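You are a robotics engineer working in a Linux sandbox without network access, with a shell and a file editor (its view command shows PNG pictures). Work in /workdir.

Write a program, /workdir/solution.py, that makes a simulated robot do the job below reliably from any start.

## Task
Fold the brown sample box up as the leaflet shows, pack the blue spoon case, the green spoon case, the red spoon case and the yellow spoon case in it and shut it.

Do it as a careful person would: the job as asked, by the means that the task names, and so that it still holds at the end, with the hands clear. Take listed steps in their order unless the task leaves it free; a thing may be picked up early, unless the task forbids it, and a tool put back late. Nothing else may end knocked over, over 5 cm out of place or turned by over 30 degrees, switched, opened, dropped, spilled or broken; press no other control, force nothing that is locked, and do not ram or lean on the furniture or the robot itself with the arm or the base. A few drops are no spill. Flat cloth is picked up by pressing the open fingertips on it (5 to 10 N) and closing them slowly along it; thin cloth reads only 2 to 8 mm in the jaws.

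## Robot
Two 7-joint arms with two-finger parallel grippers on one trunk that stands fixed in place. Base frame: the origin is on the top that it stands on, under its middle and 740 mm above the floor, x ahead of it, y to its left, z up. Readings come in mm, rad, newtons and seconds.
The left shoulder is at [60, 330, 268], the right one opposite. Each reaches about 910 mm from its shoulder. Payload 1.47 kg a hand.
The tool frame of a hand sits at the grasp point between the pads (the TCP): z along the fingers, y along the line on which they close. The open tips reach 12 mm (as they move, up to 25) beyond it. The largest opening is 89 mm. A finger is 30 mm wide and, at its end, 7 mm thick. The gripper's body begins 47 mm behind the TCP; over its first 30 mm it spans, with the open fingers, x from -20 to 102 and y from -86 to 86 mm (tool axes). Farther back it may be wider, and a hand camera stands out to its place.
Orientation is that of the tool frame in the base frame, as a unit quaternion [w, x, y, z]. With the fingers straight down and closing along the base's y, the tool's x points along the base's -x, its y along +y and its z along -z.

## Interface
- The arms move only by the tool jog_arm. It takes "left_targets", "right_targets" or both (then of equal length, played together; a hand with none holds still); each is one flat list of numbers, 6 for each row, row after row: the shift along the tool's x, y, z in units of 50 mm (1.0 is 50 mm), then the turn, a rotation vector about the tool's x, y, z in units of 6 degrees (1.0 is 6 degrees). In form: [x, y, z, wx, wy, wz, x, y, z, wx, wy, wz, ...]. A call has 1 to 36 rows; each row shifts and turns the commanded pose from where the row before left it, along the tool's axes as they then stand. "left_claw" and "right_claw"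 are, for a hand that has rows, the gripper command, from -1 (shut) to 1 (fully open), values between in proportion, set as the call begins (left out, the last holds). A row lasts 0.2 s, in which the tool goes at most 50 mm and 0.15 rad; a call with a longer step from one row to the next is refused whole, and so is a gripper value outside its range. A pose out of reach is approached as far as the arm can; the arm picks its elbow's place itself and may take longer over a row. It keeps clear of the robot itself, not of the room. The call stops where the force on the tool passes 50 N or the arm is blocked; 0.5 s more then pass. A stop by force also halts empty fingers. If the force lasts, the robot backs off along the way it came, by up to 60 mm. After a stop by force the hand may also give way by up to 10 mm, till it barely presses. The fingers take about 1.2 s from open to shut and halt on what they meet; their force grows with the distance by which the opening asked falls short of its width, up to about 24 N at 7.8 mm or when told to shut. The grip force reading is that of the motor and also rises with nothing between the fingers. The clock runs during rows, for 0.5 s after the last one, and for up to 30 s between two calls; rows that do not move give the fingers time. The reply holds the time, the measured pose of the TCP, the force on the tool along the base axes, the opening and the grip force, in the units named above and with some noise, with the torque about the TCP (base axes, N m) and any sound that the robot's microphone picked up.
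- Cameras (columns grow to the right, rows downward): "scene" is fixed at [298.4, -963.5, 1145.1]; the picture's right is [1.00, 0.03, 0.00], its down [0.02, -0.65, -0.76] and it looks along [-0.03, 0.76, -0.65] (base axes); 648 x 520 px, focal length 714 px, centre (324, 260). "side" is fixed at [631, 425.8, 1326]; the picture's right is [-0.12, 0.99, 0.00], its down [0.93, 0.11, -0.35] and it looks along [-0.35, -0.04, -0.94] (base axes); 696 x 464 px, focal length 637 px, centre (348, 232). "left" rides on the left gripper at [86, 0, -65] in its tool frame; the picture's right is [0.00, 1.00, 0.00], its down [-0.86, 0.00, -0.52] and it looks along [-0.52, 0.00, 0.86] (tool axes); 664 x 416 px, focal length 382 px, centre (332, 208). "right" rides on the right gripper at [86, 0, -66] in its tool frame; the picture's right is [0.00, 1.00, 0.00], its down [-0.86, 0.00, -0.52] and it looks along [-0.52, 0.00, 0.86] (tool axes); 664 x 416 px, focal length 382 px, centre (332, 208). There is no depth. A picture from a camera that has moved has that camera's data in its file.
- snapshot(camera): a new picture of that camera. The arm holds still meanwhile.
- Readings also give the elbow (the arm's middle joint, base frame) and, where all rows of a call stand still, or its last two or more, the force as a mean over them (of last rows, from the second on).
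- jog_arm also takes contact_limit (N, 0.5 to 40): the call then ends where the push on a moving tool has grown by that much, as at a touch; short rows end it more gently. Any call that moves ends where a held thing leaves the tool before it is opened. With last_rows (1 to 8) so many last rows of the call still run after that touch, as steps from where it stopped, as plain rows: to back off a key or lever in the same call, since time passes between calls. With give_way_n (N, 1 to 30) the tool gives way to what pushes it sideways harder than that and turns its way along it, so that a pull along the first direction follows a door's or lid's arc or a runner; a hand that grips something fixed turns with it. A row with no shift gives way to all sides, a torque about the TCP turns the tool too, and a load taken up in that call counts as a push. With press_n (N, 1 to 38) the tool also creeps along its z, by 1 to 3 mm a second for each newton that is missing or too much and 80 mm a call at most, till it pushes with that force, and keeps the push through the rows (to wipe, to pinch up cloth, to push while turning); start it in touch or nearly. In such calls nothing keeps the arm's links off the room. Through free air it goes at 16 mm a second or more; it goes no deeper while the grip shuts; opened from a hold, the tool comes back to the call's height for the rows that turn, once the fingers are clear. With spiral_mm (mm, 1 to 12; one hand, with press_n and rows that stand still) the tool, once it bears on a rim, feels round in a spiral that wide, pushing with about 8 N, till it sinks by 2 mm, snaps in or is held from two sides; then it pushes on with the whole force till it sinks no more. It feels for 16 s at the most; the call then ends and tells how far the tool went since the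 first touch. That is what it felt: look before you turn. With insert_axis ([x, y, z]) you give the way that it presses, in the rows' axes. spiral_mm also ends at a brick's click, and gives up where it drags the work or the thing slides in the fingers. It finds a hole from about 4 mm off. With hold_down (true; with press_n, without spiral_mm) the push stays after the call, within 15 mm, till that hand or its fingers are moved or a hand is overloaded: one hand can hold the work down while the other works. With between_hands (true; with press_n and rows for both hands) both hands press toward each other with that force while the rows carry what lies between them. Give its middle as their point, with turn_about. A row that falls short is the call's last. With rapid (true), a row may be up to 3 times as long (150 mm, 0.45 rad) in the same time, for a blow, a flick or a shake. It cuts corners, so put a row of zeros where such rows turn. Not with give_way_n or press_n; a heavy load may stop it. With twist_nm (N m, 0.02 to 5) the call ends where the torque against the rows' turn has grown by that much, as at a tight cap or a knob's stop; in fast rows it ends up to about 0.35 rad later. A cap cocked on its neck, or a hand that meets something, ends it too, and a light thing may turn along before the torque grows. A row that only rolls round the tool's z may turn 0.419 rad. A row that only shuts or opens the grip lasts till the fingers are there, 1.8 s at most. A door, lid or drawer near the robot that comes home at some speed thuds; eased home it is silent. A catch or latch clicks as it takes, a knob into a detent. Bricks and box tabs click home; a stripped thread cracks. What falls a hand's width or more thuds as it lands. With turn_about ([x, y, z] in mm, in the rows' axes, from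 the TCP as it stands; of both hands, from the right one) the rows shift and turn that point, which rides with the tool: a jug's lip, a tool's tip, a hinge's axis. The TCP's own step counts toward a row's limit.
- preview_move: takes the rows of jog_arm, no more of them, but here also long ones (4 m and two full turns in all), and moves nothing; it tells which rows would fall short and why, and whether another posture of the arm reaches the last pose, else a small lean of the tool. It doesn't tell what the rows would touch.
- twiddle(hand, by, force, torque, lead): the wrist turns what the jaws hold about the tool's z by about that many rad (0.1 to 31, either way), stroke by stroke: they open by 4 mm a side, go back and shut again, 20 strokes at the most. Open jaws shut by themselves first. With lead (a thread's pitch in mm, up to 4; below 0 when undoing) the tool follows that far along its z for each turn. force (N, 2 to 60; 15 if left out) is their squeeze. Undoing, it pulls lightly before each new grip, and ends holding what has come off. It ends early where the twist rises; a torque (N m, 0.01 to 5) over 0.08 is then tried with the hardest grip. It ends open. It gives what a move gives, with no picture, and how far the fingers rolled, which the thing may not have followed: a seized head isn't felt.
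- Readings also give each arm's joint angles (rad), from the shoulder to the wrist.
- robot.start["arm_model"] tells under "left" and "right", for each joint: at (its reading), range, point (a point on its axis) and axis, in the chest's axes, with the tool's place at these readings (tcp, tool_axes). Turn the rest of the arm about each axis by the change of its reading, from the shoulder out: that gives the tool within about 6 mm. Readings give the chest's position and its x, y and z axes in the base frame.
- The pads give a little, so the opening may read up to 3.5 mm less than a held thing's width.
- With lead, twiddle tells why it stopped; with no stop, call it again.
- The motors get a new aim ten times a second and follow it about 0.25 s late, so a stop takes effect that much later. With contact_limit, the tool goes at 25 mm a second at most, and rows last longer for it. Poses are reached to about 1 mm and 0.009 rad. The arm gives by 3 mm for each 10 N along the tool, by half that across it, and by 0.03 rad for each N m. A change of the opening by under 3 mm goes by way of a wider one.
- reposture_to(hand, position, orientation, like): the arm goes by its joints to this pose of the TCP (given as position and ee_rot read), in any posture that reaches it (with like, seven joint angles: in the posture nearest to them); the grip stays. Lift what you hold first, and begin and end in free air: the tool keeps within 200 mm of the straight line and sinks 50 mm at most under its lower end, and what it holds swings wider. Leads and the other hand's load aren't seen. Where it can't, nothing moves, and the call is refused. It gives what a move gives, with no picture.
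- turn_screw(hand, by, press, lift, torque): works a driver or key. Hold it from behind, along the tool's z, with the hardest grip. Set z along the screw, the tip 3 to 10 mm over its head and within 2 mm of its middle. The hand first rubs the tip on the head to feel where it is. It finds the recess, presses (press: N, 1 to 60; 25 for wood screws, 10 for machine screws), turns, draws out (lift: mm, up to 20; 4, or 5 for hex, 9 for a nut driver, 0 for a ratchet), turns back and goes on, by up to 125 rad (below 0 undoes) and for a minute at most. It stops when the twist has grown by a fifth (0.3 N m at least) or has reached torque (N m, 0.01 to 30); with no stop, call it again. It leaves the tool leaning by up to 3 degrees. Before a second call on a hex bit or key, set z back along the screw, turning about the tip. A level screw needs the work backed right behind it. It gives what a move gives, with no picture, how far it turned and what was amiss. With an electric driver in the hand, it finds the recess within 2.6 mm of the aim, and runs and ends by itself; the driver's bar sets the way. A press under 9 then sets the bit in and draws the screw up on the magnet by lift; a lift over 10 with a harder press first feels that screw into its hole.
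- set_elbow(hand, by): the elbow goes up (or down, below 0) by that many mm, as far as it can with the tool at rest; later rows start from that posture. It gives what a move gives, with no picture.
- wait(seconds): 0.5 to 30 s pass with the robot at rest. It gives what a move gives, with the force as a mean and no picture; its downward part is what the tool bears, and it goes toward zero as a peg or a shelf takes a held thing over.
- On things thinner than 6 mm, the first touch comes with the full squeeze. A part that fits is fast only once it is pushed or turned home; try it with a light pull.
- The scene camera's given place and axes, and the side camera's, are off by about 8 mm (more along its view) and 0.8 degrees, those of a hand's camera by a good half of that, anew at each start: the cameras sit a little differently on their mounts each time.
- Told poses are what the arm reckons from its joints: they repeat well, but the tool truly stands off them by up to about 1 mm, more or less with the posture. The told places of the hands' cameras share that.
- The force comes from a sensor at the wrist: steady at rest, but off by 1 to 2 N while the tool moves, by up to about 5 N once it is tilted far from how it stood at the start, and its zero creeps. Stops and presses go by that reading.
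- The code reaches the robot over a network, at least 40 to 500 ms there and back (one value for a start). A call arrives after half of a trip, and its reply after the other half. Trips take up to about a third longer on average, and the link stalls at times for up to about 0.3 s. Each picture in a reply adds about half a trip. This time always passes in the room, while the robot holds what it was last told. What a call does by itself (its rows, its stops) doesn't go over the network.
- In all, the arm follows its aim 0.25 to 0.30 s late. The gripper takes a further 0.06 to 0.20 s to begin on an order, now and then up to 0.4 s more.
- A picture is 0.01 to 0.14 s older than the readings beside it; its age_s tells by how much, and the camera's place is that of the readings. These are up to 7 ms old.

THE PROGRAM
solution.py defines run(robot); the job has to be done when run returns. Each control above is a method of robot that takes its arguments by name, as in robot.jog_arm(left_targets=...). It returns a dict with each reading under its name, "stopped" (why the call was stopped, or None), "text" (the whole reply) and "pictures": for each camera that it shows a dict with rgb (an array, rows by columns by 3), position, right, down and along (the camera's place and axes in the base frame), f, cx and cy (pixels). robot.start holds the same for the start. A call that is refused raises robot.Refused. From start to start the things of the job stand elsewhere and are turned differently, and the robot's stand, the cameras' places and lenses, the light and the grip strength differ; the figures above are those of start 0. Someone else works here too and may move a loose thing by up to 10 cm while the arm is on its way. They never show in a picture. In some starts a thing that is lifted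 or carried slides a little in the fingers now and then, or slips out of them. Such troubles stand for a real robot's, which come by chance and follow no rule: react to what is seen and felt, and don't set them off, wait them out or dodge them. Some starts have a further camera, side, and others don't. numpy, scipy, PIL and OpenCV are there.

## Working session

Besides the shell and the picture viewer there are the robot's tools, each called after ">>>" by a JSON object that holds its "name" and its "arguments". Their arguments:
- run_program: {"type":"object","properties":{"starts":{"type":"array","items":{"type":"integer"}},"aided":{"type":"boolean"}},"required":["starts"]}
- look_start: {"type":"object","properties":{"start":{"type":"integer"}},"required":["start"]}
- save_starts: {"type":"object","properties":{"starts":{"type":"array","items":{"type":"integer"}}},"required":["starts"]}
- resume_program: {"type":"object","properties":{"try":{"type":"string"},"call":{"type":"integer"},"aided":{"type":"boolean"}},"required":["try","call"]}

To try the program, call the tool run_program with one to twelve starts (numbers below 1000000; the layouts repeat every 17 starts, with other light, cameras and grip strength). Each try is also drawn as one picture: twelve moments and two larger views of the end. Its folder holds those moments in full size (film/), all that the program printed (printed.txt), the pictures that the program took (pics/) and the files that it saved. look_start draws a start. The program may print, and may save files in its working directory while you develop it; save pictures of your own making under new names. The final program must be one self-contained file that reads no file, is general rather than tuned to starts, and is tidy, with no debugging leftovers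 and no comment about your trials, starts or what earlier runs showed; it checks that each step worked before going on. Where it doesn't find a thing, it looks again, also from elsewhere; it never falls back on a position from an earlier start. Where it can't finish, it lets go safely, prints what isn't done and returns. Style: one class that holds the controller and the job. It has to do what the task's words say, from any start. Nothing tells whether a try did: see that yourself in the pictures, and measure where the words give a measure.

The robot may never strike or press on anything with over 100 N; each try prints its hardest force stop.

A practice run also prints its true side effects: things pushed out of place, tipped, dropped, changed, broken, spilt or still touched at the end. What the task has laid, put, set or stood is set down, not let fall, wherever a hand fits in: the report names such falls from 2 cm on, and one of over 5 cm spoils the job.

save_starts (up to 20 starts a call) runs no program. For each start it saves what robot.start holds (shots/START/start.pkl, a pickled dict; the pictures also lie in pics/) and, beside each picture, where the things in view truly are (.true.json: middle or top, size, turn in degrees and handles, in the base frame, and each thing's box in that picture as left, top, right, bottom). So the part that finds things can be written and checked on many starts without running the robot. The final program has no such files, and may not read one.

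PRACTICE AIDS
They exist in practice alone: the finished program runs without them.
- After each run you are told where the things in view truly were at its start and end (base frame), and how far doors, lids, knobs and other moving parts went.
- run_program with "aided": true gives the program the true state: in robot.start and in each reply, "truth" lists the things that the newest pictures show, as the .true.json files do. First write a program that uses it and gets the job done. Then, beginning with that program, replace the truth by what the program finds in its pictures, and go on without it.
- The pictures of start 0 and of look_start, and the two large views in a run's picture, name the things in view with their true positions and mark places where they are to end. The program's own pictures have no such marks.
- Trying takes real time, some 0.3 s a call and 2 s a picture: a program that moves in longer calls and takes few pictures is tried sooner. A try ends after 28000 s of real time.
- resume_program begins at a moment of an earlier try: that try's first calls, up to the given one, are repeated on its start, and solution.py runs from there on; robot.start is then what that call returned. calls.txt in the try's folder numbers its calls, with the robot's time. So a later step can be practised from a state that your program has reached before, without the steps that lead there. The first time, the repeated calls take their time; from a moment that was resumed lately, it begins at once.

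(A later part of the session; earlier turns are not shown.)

```bash
cd /workdir && ls && wc -l src/* dev/*.py && cat build.sh && cat src/a_head.py src/b_util.py src/b_init.py
```

```text
build.sh
dev
montage.py
pics
runs
shots
solution.py
src
start0
survey.pkl
sv
v
    80 src/a_head.py
    20 src/b_init.py
   149 src/b_util.py
   258 src/c_motion.py
   365 src/d_vision.py
   215 src/e_plan.py
   260 src/f_ops.py
   113 src/g_job.py
     4 src/h_run.py
   130 dev/base.py
    10 dev/dry.py
    13 dev/e1.py
    23 dev/e10.py
    25 dev/e11.py
    27 dev/e12.py
    23 dev/e13.py
    31 dev/e14.py
     8 dev/e15.py
    41 dev/e16.py
    28 dev/e17.py
    24 dev/e18.py
    28 dev/e19.py
    26 dev/e2.py
    37 dev/e20.py
    40 dev/e21.py
    45 dev/e22.py
    32 dev/e23.py
    20 dev/e3.py
    25 dev/e4.py
    39 dev/e5.py
    41 dev/e6.py
    46 dev/e7.py
    32 dev/e8.py
    51 dev/e9.py
     6 dev/ed.py
    28 dev/fake.py
     0 dev/model.py
    48 dev/ops.py
    26 dev/ortho.py
    32 dev/p1.py
    16 dev/p2.py
     9 dev/p3.py
     9 dev/s1.py
    25 dev/s1run.py
    29 dev/s2run.py
    19 dev/s3run.py
    17 dev/s4run.py
    30 dev/t1.py
    16 dev/t2.py
    28 dev/t3.py
    17 dev/t4.py
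    32 dev/v1.py
    13 dev/v2.py
    31 dev/v3.py
    15 dev/v4.py
  2755 total
#!/bin/bash
cat src/a_head.py src/b_util.py src/b_init.py src/c_motion.py src/d_vision.py src/e_plan.py src/f_ops.py src/g_job.py ${@:-src/h_run.py} > solution.py
"""Fold the sample box, pack the four spoon cases and shut the lid.

Lengths are in mm and angles in degrees.  A pose is (TCP, tool axes).  The box frame has its origin
under the middle of the box's floor, u toward the front wall, v to the left of u and z up; a place
is (x, y, angle) of that frame on the table.
"""
import itertools
from collections import Counter
from contextlib import suppress
from types import SimpleNamespace

import cv2
import numpy as np
from scipy import ndimage, sparse
from scipy.optimize import least_squares
from scipy.sparse.csgraph import connected_components, dijkstra
from scipy.spatial import ConvexHull, cKDTree
from scipy.spatial.transform import Rotation

HANDS = ('left', 'right')
OTHER = {'left': 'right', 'right': 'left'}
U, V, UP = np.eye(3)

# The arm: each link's end in that link's axes, and the joints that turn the other way on the left.
UPPER_ARM, FOREARM, WRIST = np.array([[52.5, 0, 293], [-77.5, 0, 342.5], [-76, 0, 247]])
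MIRROR = {'left': np.array([-1, 1, -1, 1, -1, 1, -1]), 'right': np.ones(7)}
FOOT_RADIUS, ELBOW_ROOM = 64.0, 200.0
# The hand as balls in the tool frame: x, y, z, radius, and the share of the opening added to y.
HAND = np.array([[0, s * y, z, r, s * k] for y, z, r, k in
                 ((3, 11, 13, .5), (5, -10, 16, .5), (22, -40, 23, .42), (13, -78, 38, 0), (13, -112, 38, 0))
                 for s in (1, -1)]
                + [[-40, 0, -102, 25, 0], [52, 0, -108, 20, 0], [92, 0, -82, 27, 0],
                   [0, 0, -158, 43, 0], [0, 0, -203, 45, 0], [0, 0, -247, 48, 0]], float)
LINK_BALLS, WRIST_BALLS = 6, 14
RADII = np.r_[HAND[:, 3], 58, 58, 58, 60, 66, 62]
CAMERA_PLACE = np.array([86.0, 0.0, -65.0])
CAMERA_AXES = np.array([[0, -.855, -.519], [1, 0, 0], [0, -.519, .855]])
STEREO_STEPS = CAMERA_AXES.T[:2] * [[45], [-45]]
FULL_GAP = 88.8
HOVER, LOOKOUT = 125.0, 270.0

# The map of the room: its lowest corner, its number of cells and their size.
MAP_CORNER, MAP_SHAPE, CELL = np.array([-400.0, -1000.0, 0.0]), (130, 200, 45), 10.0
AREA = np.array([(x, y, 0) for x in range(0, 601, 50) for y in range(-650, 651, 50)], float)

# The blank: panel -> (the panel it hangs on, a point of its crease, the way out from there, outline).
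CARD = 3.0
PANELS = {
    'floor': (None, (0, 0), U, [(-66.5, -91.5), (66.5, -91.5), (66.5, 91.5), (-66.5, 91.5)]),
    'front wall': ('floor', (66.5, 0), U, [(66.5, -91.5), (113.5, -91.5), (113.5, 91.5), (66.5, 91.5)]),
    'wall top': ('front wall', (113.5, 0), U, [(113.5, -89), (119.5, -89), (119.5, 89), (113.5, 89)]),
    'inner wall': ('wall top', (119.5, 0), U, [(119.5, -89), (165.5, -87), (165.5, 87), (119.5, 89)]),
    'back wall': ('floor', (-66.5, 0), -U, [(-66.5, -91.5), (-113.5, -91.5), (-113.5, 91.5), (-66.5, 91.5)]),
    'lid': ('back wall', (-113.5, 0), -U, [(-113.5, -87), (-236, -87), (-236, 87), (-113.5, 87)]),
    'flap': ('lid', (-236, 0), -U, [(-236, -82), (-274, -70), (-274, 70), (-236, 82)]),
}
SIDES = {'left': -1, 'right': 1}
for side_name, sign in SIDES.items():
    for part, (parent, crease, out, corners) in {
        'side': ('floor', (0, 91.5), V, [(-63.5, 91.5), (63.5, 91.5), (63.5, 138.5), (-63.5, 138.5)]),
        'front ear': (side_name + ' side', (63.5, 115), U,
                      [(63.5, 93.5), (123.5, 93.5), (123.5, 127), (103.5, 137), (63.5, 137)]),
        'back ear': (side_name + ' side', (-63.5, 115), -U,
                     [(-63.5, 93.5), (-117.5, 93.5), (-117.5, 127), (-97.5, 137), (-63.5, 137)]),
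        'wing': ('lid', (-185, 87), V, [(-119, 87), (-125, 101), (-139, 114.5), (-160, 126), (-214, 126), (-229, 87)]),
        'tab': ('inner wall', (165.5, 51), U, [(165.5, 33), (168.5, 33), (168.5, 69), (165.5, 69)]),
    }.items():
        PANELS[side_name + ' ' + part] = (parent, np.multiply(crease, (1, sign)), out * (1, sign, 1),
                                          np.multiply(corners, (1, sign)))
LID_PIVOT, BACK_HEIGHT, LID_LENGTH = np.array([-66.5, 0, CARD / 2]), 47.0, 122.5
PINCH = np.array([63.5, 0, 14])
ROLLED = dict.fromkeys(['front wall', 'wall top', 'inner wall', 'left side', 'right side',
                        'left front ear', 'right front ear'], 90.0)
SHUT = dict.fromkeys(['back wall', 'lid', 'flap', 'left wing', 'right wing', 'left back ear', 'right back ear'], 90.0)

# The cases: their size, the range of hue of each, and their places in the box.
CASE = np.array([62.0, 36.0, 19.0])
HUES = {'blue': (195, 245), 'green': (95, 175), 'red': (-20, 14), 'yellow': (38, 65)}
SLOTS = np.array([(u, v, 0) for u in (-29, 23) for v in (-42, 42)], float)
GRASP_GAP, GRASP_HEIGHT = 58.0, 8.0


class Trouble(Exception):
    """A move or a step did not go as it should."""


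def sin(angle):
    return np.sin(np.radians(angle))


def cos(angle):
    return np.cos(np.radians(angle))


def wrap(angle, period=360.0):
    return (angle + period / 2) % period - period / 2


def norm(vector):
    return np.linalg.norm(vector, axis=-1)


def unit(vector):
    return vector / np.maximum(norm(vector), 1e-9)[..., None]


def dot(a, b):
    return (a * b).sum(-1)


def bearing(vector):
    return np.degrees(np.arctan2(vector[..., 1], vector[..., 0]))


def heading(angle):
    return np.stack([cos(angle), sin(angle), np.zeros_like(angle, float)], -1)


def yaw(angle):
    first = heading(angle)
    return np.stack([first, np.cross(UP, first), first * 0 + UP], -1)


def grid(*values):
    return np.stack(np.meshgrid(*values, indexing='ij'), -1).astype(float)


def axes(fingers, camera):
    """Tool axes from the way the fingers point and the side that the camera is on."""
    z = unit(fingers)
    x = unit(camera - z * dot(camera, z))
    return np.column_stack([x, np.cross(z, x), z])


def leaning(toward, angle):
    """The way the fingers point when the hand's body leans toward a level direction."""
    return -toward * sin(angle) - UP * cos(angle)


def tip_pose(point, fingers, camera, gap=0.0):
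    """The pose that puts the middle between the fingertips at a point."""
    turn = axes(fingers, camera)
    reach = np.sqrt(55.0 ** 2 - (gap / 2 - 9.6) ** 2) - 29.85
    return np.asarray(point, float) - turn[:, 2] * reach, turn


def moved(pose, by):
    return pose[0] + by, pose[1]


def above(pose, height):
    return moved(pose, UP * max(0.0, height - pose[0][2]))


def stack(poses):
    return np.array([pose[0] for pose in poses]), np.array([pose[1] for pose in poses])


def spread(place, points):
    """Points of the box frame in the base frame, for one place or for a stack of them."""
    place = np.asarray(place, float)
    return points @ np.swapaxes(yaw(place[..., 2]), -1, -2) + (place * (1, 1, 0))[..., None, :]


def placed(place, pose):
    """A pose of the box frame in the base frame."""
    return spread(place, pose[0][None])[0], yaw(place[2]) @ pose[1]


def rim(corners, spacing):
    """Points along the edges of a polygon."""
    return np.concatenate([np.linspace(a, b, int(norm(b - a) / spacing) + 1, endpoint=False)
                           for a, b in zip(corners, np.roll(corners, -1, 0))])


def panels(folds):
    """The corners of each panel, its outer face first, at these angles of the creases."""
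    frames, shape = {None: (np.eye(3), np.zeros(3))}, {}
    for name, (parent, crease, out, corners) in PANELS.items():
        turn, shift = frames[parent]
        angle, pivot = folds.get(name, 0.0), np.array([*crease, CARD / 2])
        if angle:
            bend = Rotation.from_rotvec(np.cross(out, UP) * angle, degrees=True).as_matrix()
            turn, shift = turn @ bend, shift + turn @ (pivot - bend @ pivot)
        frames[name] = turn, shift
        shape[name] = np.array([(u, v, z) for z in (0, CARD) for u, v in corners]) @ turn.T + shift
    return shape


def edges(folds, names=PANELS, spacing=20.0):
    """Points along the edges of these panels."""
    shape = panels(folds)
    return np.concatenate([rim(shape[name][:len(shape[name]) // 2], spacing) for name in names])


def family(name):
    """A panel and all that hang on it."""
    return [name] * (name in PANELS) + [kin for child in PANELS if PANELS[child][0] == name for kin in family(child)]


def stance(work, hold=(), gaps=(0, 0), hands=HANDS, **details):
    """A way to do a step: key poses of the working and the holding hand, their openings, and who may work."""
    return SimpleNamespace(work=work, hold=hold, gaps=gaps, hands=hands, **details)


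def holding(point, away, camera):
    """The pose of shut fingertips on flat card, with the hand leaning away from the work."""
    return tip_pose(point + CARD * UP, leaning(away, 15), camera)


def upright(origin, out, camera):
    """A function that gives the pose of shut, upright fingertips by distance out from a point and height."""
    return lambda distance, height: tip_pose(origin + out * distance + UP * height, -UP, camera)


def lid_end(back, lid):
    """Where the lid's far crease is at these angles of the back wall and the lid."""
    return LID_PIVOT + BACK_HEIGHT * rising(back) + LID_LENGTH * rising(back + lid)


def rising(angle):
    """The direction of a panel behind the floor that has risen by an angle."""
    return UP * sin(angle) - U * cos(angle)


def pushing(point, lean, camera, under=0.0, gap=0.0):
    """The pose in which the front finger, leaning back, has a point on its face this far from its tip."""
    fingers, face = leaning(-U, lean), rising(180 - lean)
    return tip_pose(point + fingers * under - face * (gap / 2 + min(12, 6.5 + under / 4)), fingers, camera, gap)


class Job:
    """The controller of both arms, and the job that it does with them."""

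    def __init__(self, robot):
        start = robot.start
        self.robot, self.last = robot, start
        self.shoulder = {hand: np.add(start['chest position'], start['arm_model'][hand]['point'][1]) for hand in HANDS}
        self.aim = {hand: self.pose(hand) for hand in HANDS}
        self.zero = {hand: np.zeros(3) for hand in HANDS}
        self.load = {hand: 0.0 for hand in HANDS}
        self.mounts = np.zeros((2, 6))
        self.tints = {hand: np.ones(3, np.float32) for hand in HANDS}
        self.place, self.folds, self.cases, self.slots = None, {}, {}, {}
        self.done, self.tries, self.calibrated, self.stuck = set(), Counter(), False, False
        self.table = np.zeros((0, 3))
        self.inside = np.array([picture['position'] for picture in start['pictures'].values()], float)
        arms = [self.discs(self.balls_now(hand)[0], RADII + 45) for hand in HANDS]
        self.chart(np.zeros((0, 3)), np.concatenate([*arms, self.discs(list(self.shoulder.values()), ELBOW_ROOM)]))
```

```bash
cd /workdir && cat src/e_plan.py
```

```text
    # ------------------------------------------------------------------ the ways to do each step

    def steps(self):
        """What is still to do, in its order: a name, a function for its stances and one that does it."""
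        creases = [(self.crease_stances, self.crease)]
        steps = [*itertools.product(['left side', 'right side'], creases),
                 *itertools.product([name for name in PANELS if 'ear' in name], [(self.ear_stances, self.tuck_ear)]),
                 ('front wall', (self.front_stances, self.roll_front)),
                 *itertools.product(['left wing', 'right wing', 'flap'], creases),
                 *itertools.product(HUES, [(self.case_stances, self.pack)]),
                 ('back wall', (self.back_stances, self.raise_back)),
                 ('lid', (self.lid_stances, self.shut_lid))]
        return [(name, *functions) for name, functions in steps if name not in self.done]

    def crease_stances(self, name):
        _, crease, out, corners = PANELS[name]
        along, length = np.cross(UP, out), ((corners - np.array(crease)) @ out[:2]).max()
        middle = np.array([0, crease[1], 0] if 'side' in name else [*crease, 0], float)
        ways = []
        for shift in (0,) if 'wing' in name else (0, -32, 32):
            origin = middle + along * shift
            for camera, other in itertools.product((along, -along), repeat=2):
                at = upright(origin, out, camera)
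                hold = holding(origin - out * (114 if name == 'flap' else 140), -out, other)
                ways.append(stance([at(length + 14, 0), at(-28, 8)], [hold], at=at, out=out, length=length))
        return ways

    def ear_stances(self, name):
        _, crease, out, _ = PANELS[name]
        side = V * np.sign(crease[1])
        sweep = []
        for angle in np.linspace(-50, 165, 18):
            face = out * sin(angle) + side * cos(angle)
            sweep.append(out * 63.5 + side * 91.5 + UP * 16 + 36 * (out * cos(angle) - side * sin(angle))
                         + face * (1.5 + 15 * abs(face[0]) + 12 * abs(face[1])))
        return [stance([tip_pose(point, -UP, camera) for point in sweep[::5] + sweep[-1:]],
                       [holding(U * shift - side * 50, -side, other)], path=[tip_pose(p, -UP, camera) for p in sweep])
                for shift in (0, -25, 25) for camera, other in itertools.product((U, -U), repeat=2)]

    def front_stances(self, name):
        ways = []
        for side in (V, -V):
            edge, at = upright(113.5 * U + 15 * side, U, side), upright(30 * side, U, side)
            ways.append(stance([edge(66, 0), at(167, 110), at(56, 8)], [holding(-25 * U - 48 * side, -U, -side)],
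                               gaps=(40, 0), edge=edge, at=at))
        return ways

    def grasps(self, colour):
        """For each hand, the most upright ways to take a case by its width: the case's place and the pose in its frame."""
        found, leans = [], {}
        for lean, turn, hand in itertools.product((0, 15, -15, 28, -28, 40, -40), (0, 180), HANDS):
            case = self.cases[colour] + UP * turn
            held = tip_pose((-8 * sin(lean), 0, GRASP_HEIGHT + 15 * abs(sin(lean))), leaning(U, lean), U, CASE[1])
            pose = placed(case, held)
            poses = [pose, self.approach(pose), above(pose, HOVER)]
            if self.room(hand, *stack(poses), GRASP_GAP, LINK_BALLS).min() > 0 and abs(lean) <= leans.setdefault(hand, abs(lean)):
                found.append((hand, case, held))
        return found

    @staticmethod
    def approach(grasp):
        return above(moved(grasp, -90 * grasp[1][:, 2]), HOVER)

    def case_stances(self, name):
        ways = []
        for hand, case, held in self.grasps(name):
            for slot, turn in itertools.product(set(range(len(SLOTS))) - set(self.slots.values()), (90, -90)):
                pose = placed(SLOTS[slot] + UP * turn, moved(held, -UP))
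                if pose[1][1, 2] * SLOTS[slot][1] > -5:
                    ways.append(stance([pose], gaps=(44, 0), hands=[hand], case=case, held=held, slot=slot))
        return ways

    def back_stances(self, name):
        ways = []
        for camera, other in itertools.product((V, -V), repeat=2):
            pinch = [tip_pose(LID_PIVOT + 169.5 * rising(angle) + 14 * rising(87 + .8 * angle),
                              leaning(U, .8 * angle - 3), camera) for angle in range(0, 46, 5)]
            push = [pushing(LID_PIVOT + (169 - angle / 12) * rising(angle), 30 - max(0, angle - 50) / 2, camera, 25)
                    for angle in [12, *range(20, 96, 5)]]
            ways.append(stance([pinch[0], pinch[-1], moved(push[0], -32 * U), push[8], push[-1]],
                               [tip_pose(PINCH, -UP, other)], gaps=(24, 24), pinch=pinch, push=push))
        return ways

    def lid_stances(self, name):
        def stop(u, z):
            pose = tip_pose((u, 0, z), leaning(U, 22), U, 80)
            return moved(pose, 15 * pose[1][:, 0])

        ways = []
        for camera in (V, -V):
            def press(lid, u=3.5, camera=camera):
                pose = tip_pose((u, 0, 48.5 + ((u + 66.5) * cos(lid) + 1.5) / sin(lid)), leaning(-U, 30), camera, 84)
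                return moved(pose, -42 * rising(150))

            push = []
            for angle in np.linspace(16, 68, 14):
                share = np.clip((2 * angle - 60) / 50, 0, 1)
                low = pushing(lid_end(angle, angle), 30, camera, 27, 84)
                high = pushing(lid_end(angle, angle) - 36.5 * rising(2 * angle) + 1.5 * rising(2 * angle - 90), 30, camera, 0, 84)
                push.append(moved(low, share * (high[0] - low[0])))
            ways.append(stance([moved(push[0], -20 * U), push[7], press(90)], [stop(81, 33.5), stop(53, 68)],
                               gaps=(84, 80), push=push, press=press, stop=stop))
        return ways

    # ------------------------------------------------------------------ where a step can be done

    def arm_at(self, hand, poses, gap, places):
        """For each place of the box: the least margin of an arm that comes down and passes these poses, and its balls."""
        poses = [above(poses[0], HOVER), *poses]
        points, turns = stack(poses)
        points = spread(places, points)
        turns = (yaw(places[:, 2])[:, None] @ turns).reshape(-1, 3, 3)
        links, joints, margin = self.posture(hand, points.reshape(-1, 3), turns, np.tile(np.arange(len(poses)) > 1, len(places)))
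        balls = self.balls(hand, links, gap)
        margin = np.minimum(margin, self.clearance(balls)).reshape(points.shape[:2])
        margin = np.where(points[..., 2] < 32, np.minimum(margin, self.support(points) - 10), margin).min(1)
        joints = joints.reshape(*points.shape[:2], 7)
        margin[np.any((abs(joints - joints[:, :1])[..., 6] > 3) & (joints[..., 5] > .3), axis=1)] = -99
        return margin, balls.reshape(*points.shape[:2], *balls.shape[1:])

    def leeway(self, name, ways, places, enough=25):
        """The margin of each way and hand for a step at each place of the box, till one has enough; and those options."""
        options = [(way, hand) for way in ways for hand in way.hands]
        margins = np.full((len(options) + 1, len(places)), -99.0)
        limit = np.minimum(self.support(places) - 60, 40)
        if family(name):
            points = spread(places, edges(self.folds, family(name)))
            limit = np.min([limit, self.off_robot(points).min(1), self.off_things(points).min(1) - 2], axis=0)
        for row, (way, hand) in zip(margins, options):
            left = np.flatnonzero((limit > 0) & (margins.max(0) < enough))
            if len(left):
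                margin, mine = self.arm_at(hand, way.work, way.gaps[0], places[left])
                keep = margin > 0
                left, margin, mine = left[keep], np.minimum(margin, limit[left])[keep], mine[keep]
            if len(left) and way.hold:
                held, theirs = self.arm_at(OTHER[hand], way.hold, way.gaps[1], places[left])
                margin = np.minimum(margin, held)
                for k in np.flatnonzero(margin > 0):
                    margin[k] = min(margin[k], self.apart(mine[k], theirs[k], hands=False).min())
            if len(left):
                row[left] = margin
        return margins, options

    def off_robot(self, points):
        """How far points, and what lies under them, stay from the arms' feet and from the pole."""
        pole = norm(points[..., :2] - np.clip(points[..., :1], -25, 35) * (points[..., 2:] > 52) * (1, 0)) - 50
        return np.minimum(self.off_feet(points * (1, 1, 0)), pole)

    def off_things(self, points):
        cells = np.moveaxis((points - MAP_CORNER)[..., :2] / CELL, -1, 0)
        return ndimage.map_coordinates(self.ground, cells, order=1, mode='nearest')

    # ------------------------------------------------------------------ moving the box

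    def handles(self):
        """Poses and openings with which a hand can move the box: a pinch of the front wall, or a press on flat card."""
        if 'front wall' in self.done:
            return [(tip_pose(PINCH, -UP, camera), 24) for camera in (V, -V)]
        flat = max(self.folds.values(), default=0) < 20
        spots = [0, -175] + [105] * (max(self.folds.get(name, 0) for name in family('front wall')) < 4)
        return [(tip_pose((u, 0, CARD), -UP, camera, 60), 60) for u in spots for camera in (U, -U, V, -V)[:2 + 2 * flat]]

    def way_out(self, places, shape):
        """The costs and the predecessors of ways from the box's place; layer 0 is for a box that is let go."""
        here = np.argmin(norm(places - self.place))
        outline = np.r_[edges(self.folds, spacing=30), [0 * U, -175 * U]]
        points = spread(places, outline)
        gaps = np.array([self.off_things(points).min(1) - 12, self.support(points).min(1) + 35,
                         self.off_robot(points[:, outline[:, 2] > 15]).min(1, initial=99) - 8])
        allowed = np.all(gaps > np.minimum(gaps[:, [here]] - 3, 0), axis=0)
        toll = 1 + np.maximum(20 - gaps, 0).sum(0) / 6 + np.maximum(-self.off_robot(points).min(1), 0) / 25
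        grips = [(hand, *handle) for hand in HANDS for handle in self.handles()]
        layers = np.zeros((len(grips) + 1, len(places)), bool)
        layers[0] = allowed
        for layer, (hand, pose, gap) in zip(layers[1:], grips):
            layer[allowed] = self.arm_at(hand, [pose], gap, places[allowed])[0] > 2
        nodes = np.arange(layers.size).reshape(layers.shape)
        links = [(nodes[0][layer], own[layer], np.full(layer.sum(), 200.0)) for layer, own in zip(layers[1:], nodes[1:])]
        cells = np.arange(len(places)).reshape(shape)
        for step in list(itertools.product((-1, 0, 1), repeat=3))[:13]:
            onward = np.roll(cells, step, (0, 1, 2)).ravel()
            length = norm((places[onward] - places)[:, :2])
            layer, start = np.nonzero(layers[1:] & layers[1:, onward] & (length < 50))
            cost = np.hypot(length[start], 30 * step[2]) * np.maximum(toll[start], toll[onward[start]])
            links.append((nodes[layer + 1, start], nodes[layer + 1, onward[start]], cost))
        first, second, cost = map(np.concatenate, zip(*links))
        graph = sparse.csr_matrix((cost, (first, second)), (layers.size, layers.size))
        costs, before = dijkstra(graph, directed=False, indices=here, return_predecessors=True)
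        return costs[:len(places)] + 60 * toll, before, grips

    def plan_move(self, steps):
        """The hand, its grip and the first leg of a way to where most of the next steps can be done, and if that is all."""
        x, y, angle = self.place
        places = grid(np.arange(x % 25 - 50, 600, 25), np.arange(y % 25 - 675, 675, 25), angle + np.arange(0, 360, 10))
        shape, places = places.shape[:3], places.reshape(-1, 3)
        costs, before, grips = self.way_out(places, shape)
        goals, least = np.flatnonzero(np.isfinite(costs) & (before[:len(places)] >= 0)), np.full(len(places), 25.0)
        for number, (name, stances, _) in enumerate(steps):
            margin = self.leeway(name, stances(name), places[goals])[0].max(0)
            needed = 8 if number or not (margin > 1).any() else min(8, margin.max() - 1)
            if not (margin > needed).any():
                if not number:
                    raise Trouble('there is no place for the box where the %s can be reached' % name)
                break
            least[goals] = np.minimum(least[goals], margin)
            goals = goals[margin > needed]
        way = [goals[np.argmin(costs[goals] - 40 * least[goals])]]
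        while before[way[0]] >= 0:
            way.insert(0, before[way[0]])
        layer = way[1] // len(places)
        leg = places[[node % len(places) for node in itertools.takewhile(lambda n: n // len(places) == layer, way[1:])]]
        leg[:, 2] = np.unwrap(leg[:, 2], period=360)
        leg[1:-1] = (leg[:-2] + 2 * leg[1:-1] + leg[2:]) / 4
        return *grips[layer - 1], leg, len(leg) == len(way) - 2
```

```bash
cd /workdir && cat src/c_motion.py
```

```text
    # ------------------------------------------------------------------ moving the arms

    def pose(self, hand):
        w, x, y, z = self.last[hand + '_ee_rot']
        return np.array(self.last[hand + '_position'], float), Rotation.from_quat([x, y, z, w]).as_matrix()

    def joints(self, hand):
        return np.array(self.last[hand + '_joint angles'], float)

    def gap(self, hand):
        return self.last[hand + '_finger_gap']

    def force(self, hand):
        """The force on the tool since it was last tared, in the box frame."""
        return (np.array(self.last[hand + '_ft_force'], float) - self.zero[hand]) @ yaw(self.place[2])

    def tare(self, hand):
        self.zero[hand] = np.array(self.last[hand + '_ft_force'], float)

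    def rows(self, hand, poses, step):
        """Rows that lead the commanded pose through these poses."""
        point, turn = self.aim[hand]
        rows = []
        for goal, goal_turn in poses:
            twist = Rotation.from_matrix(turn.T @ goal_turn).as_rotvec()
            count = max(1, int(np.ceil(max(norm(goal - point) / step, norm(twist) / .12) - 1e-6)))
            part = Rotation.from_rotvec(twist / count).as_matrix()
            for _ in range(count):
                rows.append([*(turn.T @ (goal - point) / count / 50), *(np.degrees(twist) / count / 6)])
                turn = turn @ part
            point, turn = goal, goal_turn
        return rows

    def jog(self, paths, step=40.0, gaps=None, rest=0, limit=None):
        """Move hands through lists of poses; a hand without any keeps its aim, and so its push."""
        rows = {hand: self.rows(hand, paths.get(hand, ()), step) for hand in HANDS}
        count = max(map(len, rows.values())) + rest
        extra = {hand + '_claw': float(np.clip(2 * gap / FULL_GAP - 1, -1, 1)) for hand, gap in (gaps or {}).items()}
        if limit:
            extra['contact_limit'] = limit
        for first in range(0, count, 36):
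            span = range(first, min(count, first + 36))
            targets = {hand + '_targets': [float(x) for i in span for x in (own[i] if i < len(own) else [0] * 6)]
                       for hand, own in rows.items()}
            self.last = self.robot.jog_arm(**targets, **extra)
            if self.last['stopped']:
                break
        self.arrive({hand: path[-1] for hand, path in paths.items()})

    def arrive(self, goals):
        """Note the new aims, or raise if the last call was stopped or fell short of them."""
        trouble = self.last['stopped']
        for hand, goal in goals.items():
            self.aim[hand] = goal
            short = norm(self.pose(hand)[0] - goal[0])
            if not trouble and short > 6 + .35 * norm(self.last[hand + '_ft_force']):
                trouble = 'the %s hand stayed %.0f mm short of its aim' % (hand, short)
        if trouble:
            self.aim = {hand: self.pose(hand) for hand in HANDS}
            raise Trouble(trouble)

    def go(self, hand, poses, gap=None, **options):
        """Move one hand through poses of the box frame."""
        self.jog({hand: [placed(self.place, pose) for pose in poses]},
                 gaps=None if gap is None else {hand: gap}, **options)

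    def nudge(self, hand, by, **options):
        """Shift one hand's aim along the axes of the box frame."""
        self.jog({hand: [moved(self.aim[hand], yaw(self.place[2]) @ by)]}, **options)

    def grip(self, gaps):
        """Open or shut hands and give the fingers time."""
        change = max((abs(gap - self.gap(hand)) for hand, gap in gaps.items()), default=0)
        if change > 1:
            self.jog({}, gaps=gaps, rest=2 + int(change / 14))

    def rise(self, hands=HANDS, height=HOVER):
        self.jog({hand: [above(self.aim[hand], height)] for hand in hands}, step=25)

    # ------------------------------------------------------------------ reach and clearance

    def links(self, hand, joints):
        """TCP, tool axes, wrist and elbow for a stack of joint angles."""
        q = np.atleast_2d(joints) * MIRROR[hand]
        upper = Rotation.from_euler('ZYZ', q[:, :3])
        lower = upper * Rotation.from_euler('YZ', q[:, 3:5] * (1, 0))
        last = lower * Rotation.from_euler('ZY', q[:, 4:6])
        elbow = self.shoulder[hand] + upper.apply(UPPER_ARM)
        wrist = elbow + lower.apply(FOREARM)
        turns = (last * Rotation.from_rotvec(np.outer(q[:, 6] + np.pi, UP))).as_matrix()
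        return wrist + last.apply(WRIST), turns, wrist, elbow

    def posture(self, hand, points, turns, passing=False):
        """For stacked poses with the elbow up: the links, the joint angles and the margin of reach.

        In poses that are only passed, the wrist may straighten: the arm then swings its elbow aside.
        """
        shoulder, fingers = self.shoulder[hand], turns[:, :, 2]
        upper, lower = norm(UPPER_ARM), norm(FOREARM)
        back = points - fingers * WRIST[2]
        outward = unit((back - shoulder) * (1, 1, 0))
        aside = unit(outward - fingers * dot(outward, fingers)[:, None])
        for _ in range(4):
            wrist = back + aside * WRIST[0]
            span, level = norm(wrist - shoulder), unit((wrist - shoulder) * (1, 1, 0))
            corner = np.arccos(np.clip((upper ** 2 + span ** 2 - lower ** 2) / (2 * upper * span), -1, 1))
            rise = np.arcsin((wrist - shoulder)[:, 2] / span) + corner
            elbow = shoulder + upper * (level * np.cos(rise)[:, None] + UP * np.sin(rise)[:, None])
            fall = np.arctan2((wrist - elbow)[:, 2], dot(wrist - elbow, level)) + np.arctan(FOREARM[0] / FOREARM[2])
            forearm = level * np.cos(fall)[:, None] + UP * np.sin(fall)[:, None]
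            across = forearm - fingers * dot(forearm, fingers)[:, None]
            bend = dot(across, aside)
            aside = unit(aside + 2 * unit(across) * np.sign(bend)[:, None])
        roll = np.arctan2(dot(aside, turns[:, :, 1]), dot(aside, turns[:, :, 0]))
        pitch = np.arctan2(UPPER_ARM[2], UPPER_ARM[0]) - rise
        sideways, hinge = np.cross(UP, level), np.cross(aside, fingers)
        joints = np.stack([np.radians(bearing(level)), pitch, 0 * pitch, np.pi / 2 - pitch - fall,
                           np.arctan2(dot(np.cross(sideways, hinge), forearm), dot(sideways, hinge)),
                           np.arctan2(bend, dot(forearm, fingers)), -roll], -1) * MIRROR[hand]
        wrist_margin = np.where(passing & (bend < .3), 99, np.minimum(100 * (2.9 - abs(roll)), 250 * (bend - .12)))
        margin = np.min([span - 150, 632 - span, dot(wrist - shoulder, outward) - 60, wrist_margin], axis=0)
        return (points, turns, wrist, elbow), joints, margin

    def balls(self, hand, links, gap):
        """The middles of the balls that stand for an arm, those of the hand first."""
        points, turns, wrist, elbow = links
        local = HAND[:, :3] + np.outer(HAND[:, 4], V) * gap
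        arm = [wrist + (elbow - wrist) * t for t in (0, .25, .5, .75, 1)] + [(elbow + self.shoulder[hand]) / 2]
        return np.concatenate([points[:, None] + local @ turns.transpose(0, 2, 1), np.stack(arm, 1)], 1)

    def balls_at(self, hand, poses, gap):
        return self.balls(hand, self.posture(hand, *stack(poses))[0], gap)

    def balls_now(self, hand):
        return self.balls(hand, self.pose_links(hand), self.gap(hand))

    def pose_links(self, hand):
        return stack([self.pose(hand)]) + self.links(hand, self.joints(hand))[2:]

    def clearance(self, balls, first=0):
        """How far each stack of balls keeps from the room's things, from this ball on, and from the robot's feet."""
        cells = np.moveaxis((balls - MAP_CORNER) / CELL, -1, 0)
        clear = ndimage.map_coordinates(self.field, cells, order=1, mode='nearest')
        clear[:, :first] = np.inf
        clear[:, :len(HAND)] = np.minimum(clear[:, :len(HAND)], self.off_feet(balls[:, :len(HAND)]))
        return (clear - RADII).min(1)

    def off_feet(self, points):
        """How far points stay from the arms' columns, their flanges and the plugs behind them."""
        x, y, z = np.moveaxis(points, -1, 0)
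        ahead, aside = x - self.shoulder['left'][0], abs(y) - self.shoulder['left'][1]
        column = np.hypot(ahead, aside) - np.interp(z, (20, 45, 170, 210), (FOOT_RADIUS, 49, 49, FOOT_RADIUS))
        return np.minimum(column, np.sqrt((ahead + 70) ** 2 + aside ** 2 + (z - 25) ** 2) - 35)

    def room(self, hand, points, turns, gap=0.0, first=0):
        """For stacked poses, the lesser of the margin of reach and the clearance."""
        links, _, margin = self.posture(hand, points, turns)
        return np.minimum(margin, self.clearance(self.balls(hand, links, gap), first))

    @staticmethod
    def apart(mine, theirs, hands=True):
        """The clearance between two arms, for each posture of one against each of the other."""
        a, b = mine.reshape(-1, 3), theirs.reshape(-1, 3)
        off = np.sqrt(np.maximum(dot(a, a)[:, None] + dot(b, b) - 2 * a @ b.T, 0))
        off = off.reshape(*mine.shape[:2], *theirs.shape[:2])
        if not hands:
            off[:, :WRIST_BALLS, :, :WRIST_BALLS] = np.inf
        return (off - RADII[:, None, None] - RADII).min(axis=(1, 3))

    # ------------------------------------------------------------------ travelling

    def route(self, hand, start, joints, goal, other):
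        """Poses to pass on a free way up, across by the joints and down, or None."""
        box = cKDTree(spread(self.place, edges(self.folds))) if self.place is not None else None

        def free(balls):
            off = (box.query(balls)[0] - RADII).min(1) - self.load[hand] if box else np.full(len(balls), 99.0)
            return np.array([self.clearance(balls), self.apart(balls, other)[:, 0], off]).min(1)

        ends = np.r_[self.balls(hand, self.links(hand, joints), self.gap(hand)), self.balls_at(hand, [goal], self.gap(hand))]
        needed = np.minimum(free(ends) - 4, (5, 15, 20))
        foot = self.shoulder[hand] * (1, 1, 0)
        for height, radius in itertools.product((HOVER, 190, LOOKOUT), (None, 400, 300, 500)):
            way = [above(start, height), above(goal, height)]
            if radius:
                middle = self.links(hand, self.posture(hand, *stack(way))[1].mean(0))
                way.insert(1, (foot + unit((middle[0][0] - foot) * (1, 1, 0)) * radius + UP * height, middle[1][0]))
            _, stops, margin = self.posture(hand, *stack([start, *way, goal]))
            rise = stops[1] - stops[0]
            stops[:2] = joints, joints + rise * (abs(rise).max() < 1)
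            passed = np.concatenate([np.linspace(a, b, 12) for a, b in zip(stops, stops[1:])])
            links = self.links(hand, passed)
            if margin[1:-1].min() >= min(0, margin[[0, -1]].min()) - 5 and links[0][12:-12, 2].min() > HOVER - 25 \
                    and np.all(free(self.balls(hand, links, self.gap(hand))) >= needed):
                return way + [goal]
        return None

    def follow(self, hand, way):
        """Take a route: straight up, across by the joints where it is far, and straight down."""
        if norm(way[0][0] - self.aim[hand][0]) > 2:
            self.jog({hand: way[:1]}, step=25)
        for pose in way[1:-1]:
            like = self.posture(hand, *stack([pose]))[1][0]
            if abs(like - self.joints(hand)).max() < .3:
                self.jog({hand: [pose]})
                continue
            x, y, z, w = Rotation.from_matrix(pose[1]).as_quat().tolist()
            self.aim[OTHER[hand]] = self.pose(OTHER[hand])
            try:
                self.last = self.robot.reposture_to(hand=hand, position=pose[0].tolist(), orientation=[w, x, y, z],
                                                    like=like.tolist())
            except self.robot.Refused as refusal:
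                raise Trouble('the %s arm was refused its way: %s' % (hand, refusal))
            self.arrive({hand: pose})
        if norm(way[-1][0] - way[-2][0]) > 2:
            self.jog({hand: way[-1:]}, step=25)

    def rests(self, hand, avoid):
        """Poses in which an arm may wait clear of some postures of the other, the best first."""
        foot = self.shoulder[hand] * (1, 1, 0)
        roll = self.joints(hand)[6] * MIRROR[hand][6]
        poses = [(foot + heading(angle) * radius + UP * height, axes(-UP, heading(angle - np.degrees(turn))))
                 for angle in range(-90, 91, 15) for radius in (270, 330, 400) for height in (170, 250)
                 for turn in (np.clip(roll, -2.6, 2.6), 0, 1.5, -1.5)]
        links, joints, margin = self.posture(hand, *stack(poses))
        balls = self.balls(hand, links, self.gap(hand))
        room, apart = np.minimum(margin, self.clearance(balls)), self.apart(balls, avoid).min(1)
        merit = np.minimum(apart, 90) + np.minimum(room, 25) - 10 * abs(joints - self.joints(hand)).sum(1)
        return [poses[i] for i in np.argsort(-merit) if room[i] > 3 and apart[i] > 5][:1]

    def travel(self, goals, later=()):
        """Bring hands to poses of the base frame; an idle arm also makes way for the later poses of the other."""
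        goals = dict(goals)
        ends = {hand: self.balls_at(hand, [goal, *later], self.gap(hand)) for hand, goal in goals.items()}
        for hand in HANDS:
            if hand not in goals and self.apart(self.balls_now(hand), ends[OTHER[hand]]).min() < 40:
                goals.update({hand: pose for pose in self.rests(hand, ends[OTHER[hand]])})
        asides = [[(hand, pose) for pose in self.rests(
            hand, np.concatenate([self.balls_now(OTHER[hand]), ends.get(OTHER[hand], self.balls_now(OTHER[hand]))]))]
            for hand in HANDS]
        for before in ([], *asides, asides[0] + asides[1], asides[1] + asides[0]):
            for order in itertools.permutations(goals.items()):
                at = {hand: (self.aim[hand], self.joints(hand)) for hand in HANDS}
                balls, legs = {hand: self.balls_now(hand) for hand in HANDS}, []
                for hand, goal in before + list(order):
                    end = self.balls_at(hand, [goal], self.gap(hand))
                    way = self.apart(end, balls[OTHER[hand]]).min() > -3 and self.route(
                        hand, *at[hand], goal, balls[OTHER[hand]])
                    if not way:
                        break
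                    legs.append((hand, way))
                    at[hand], balls[hand] = (goal, self.posture(hand, *stack([goal]))[1][0]), end
                else:
                    for hand, way in legs:
                        self.follow(hand, way)
                    return
        raise Trouble('there is no free way for the arms')
```

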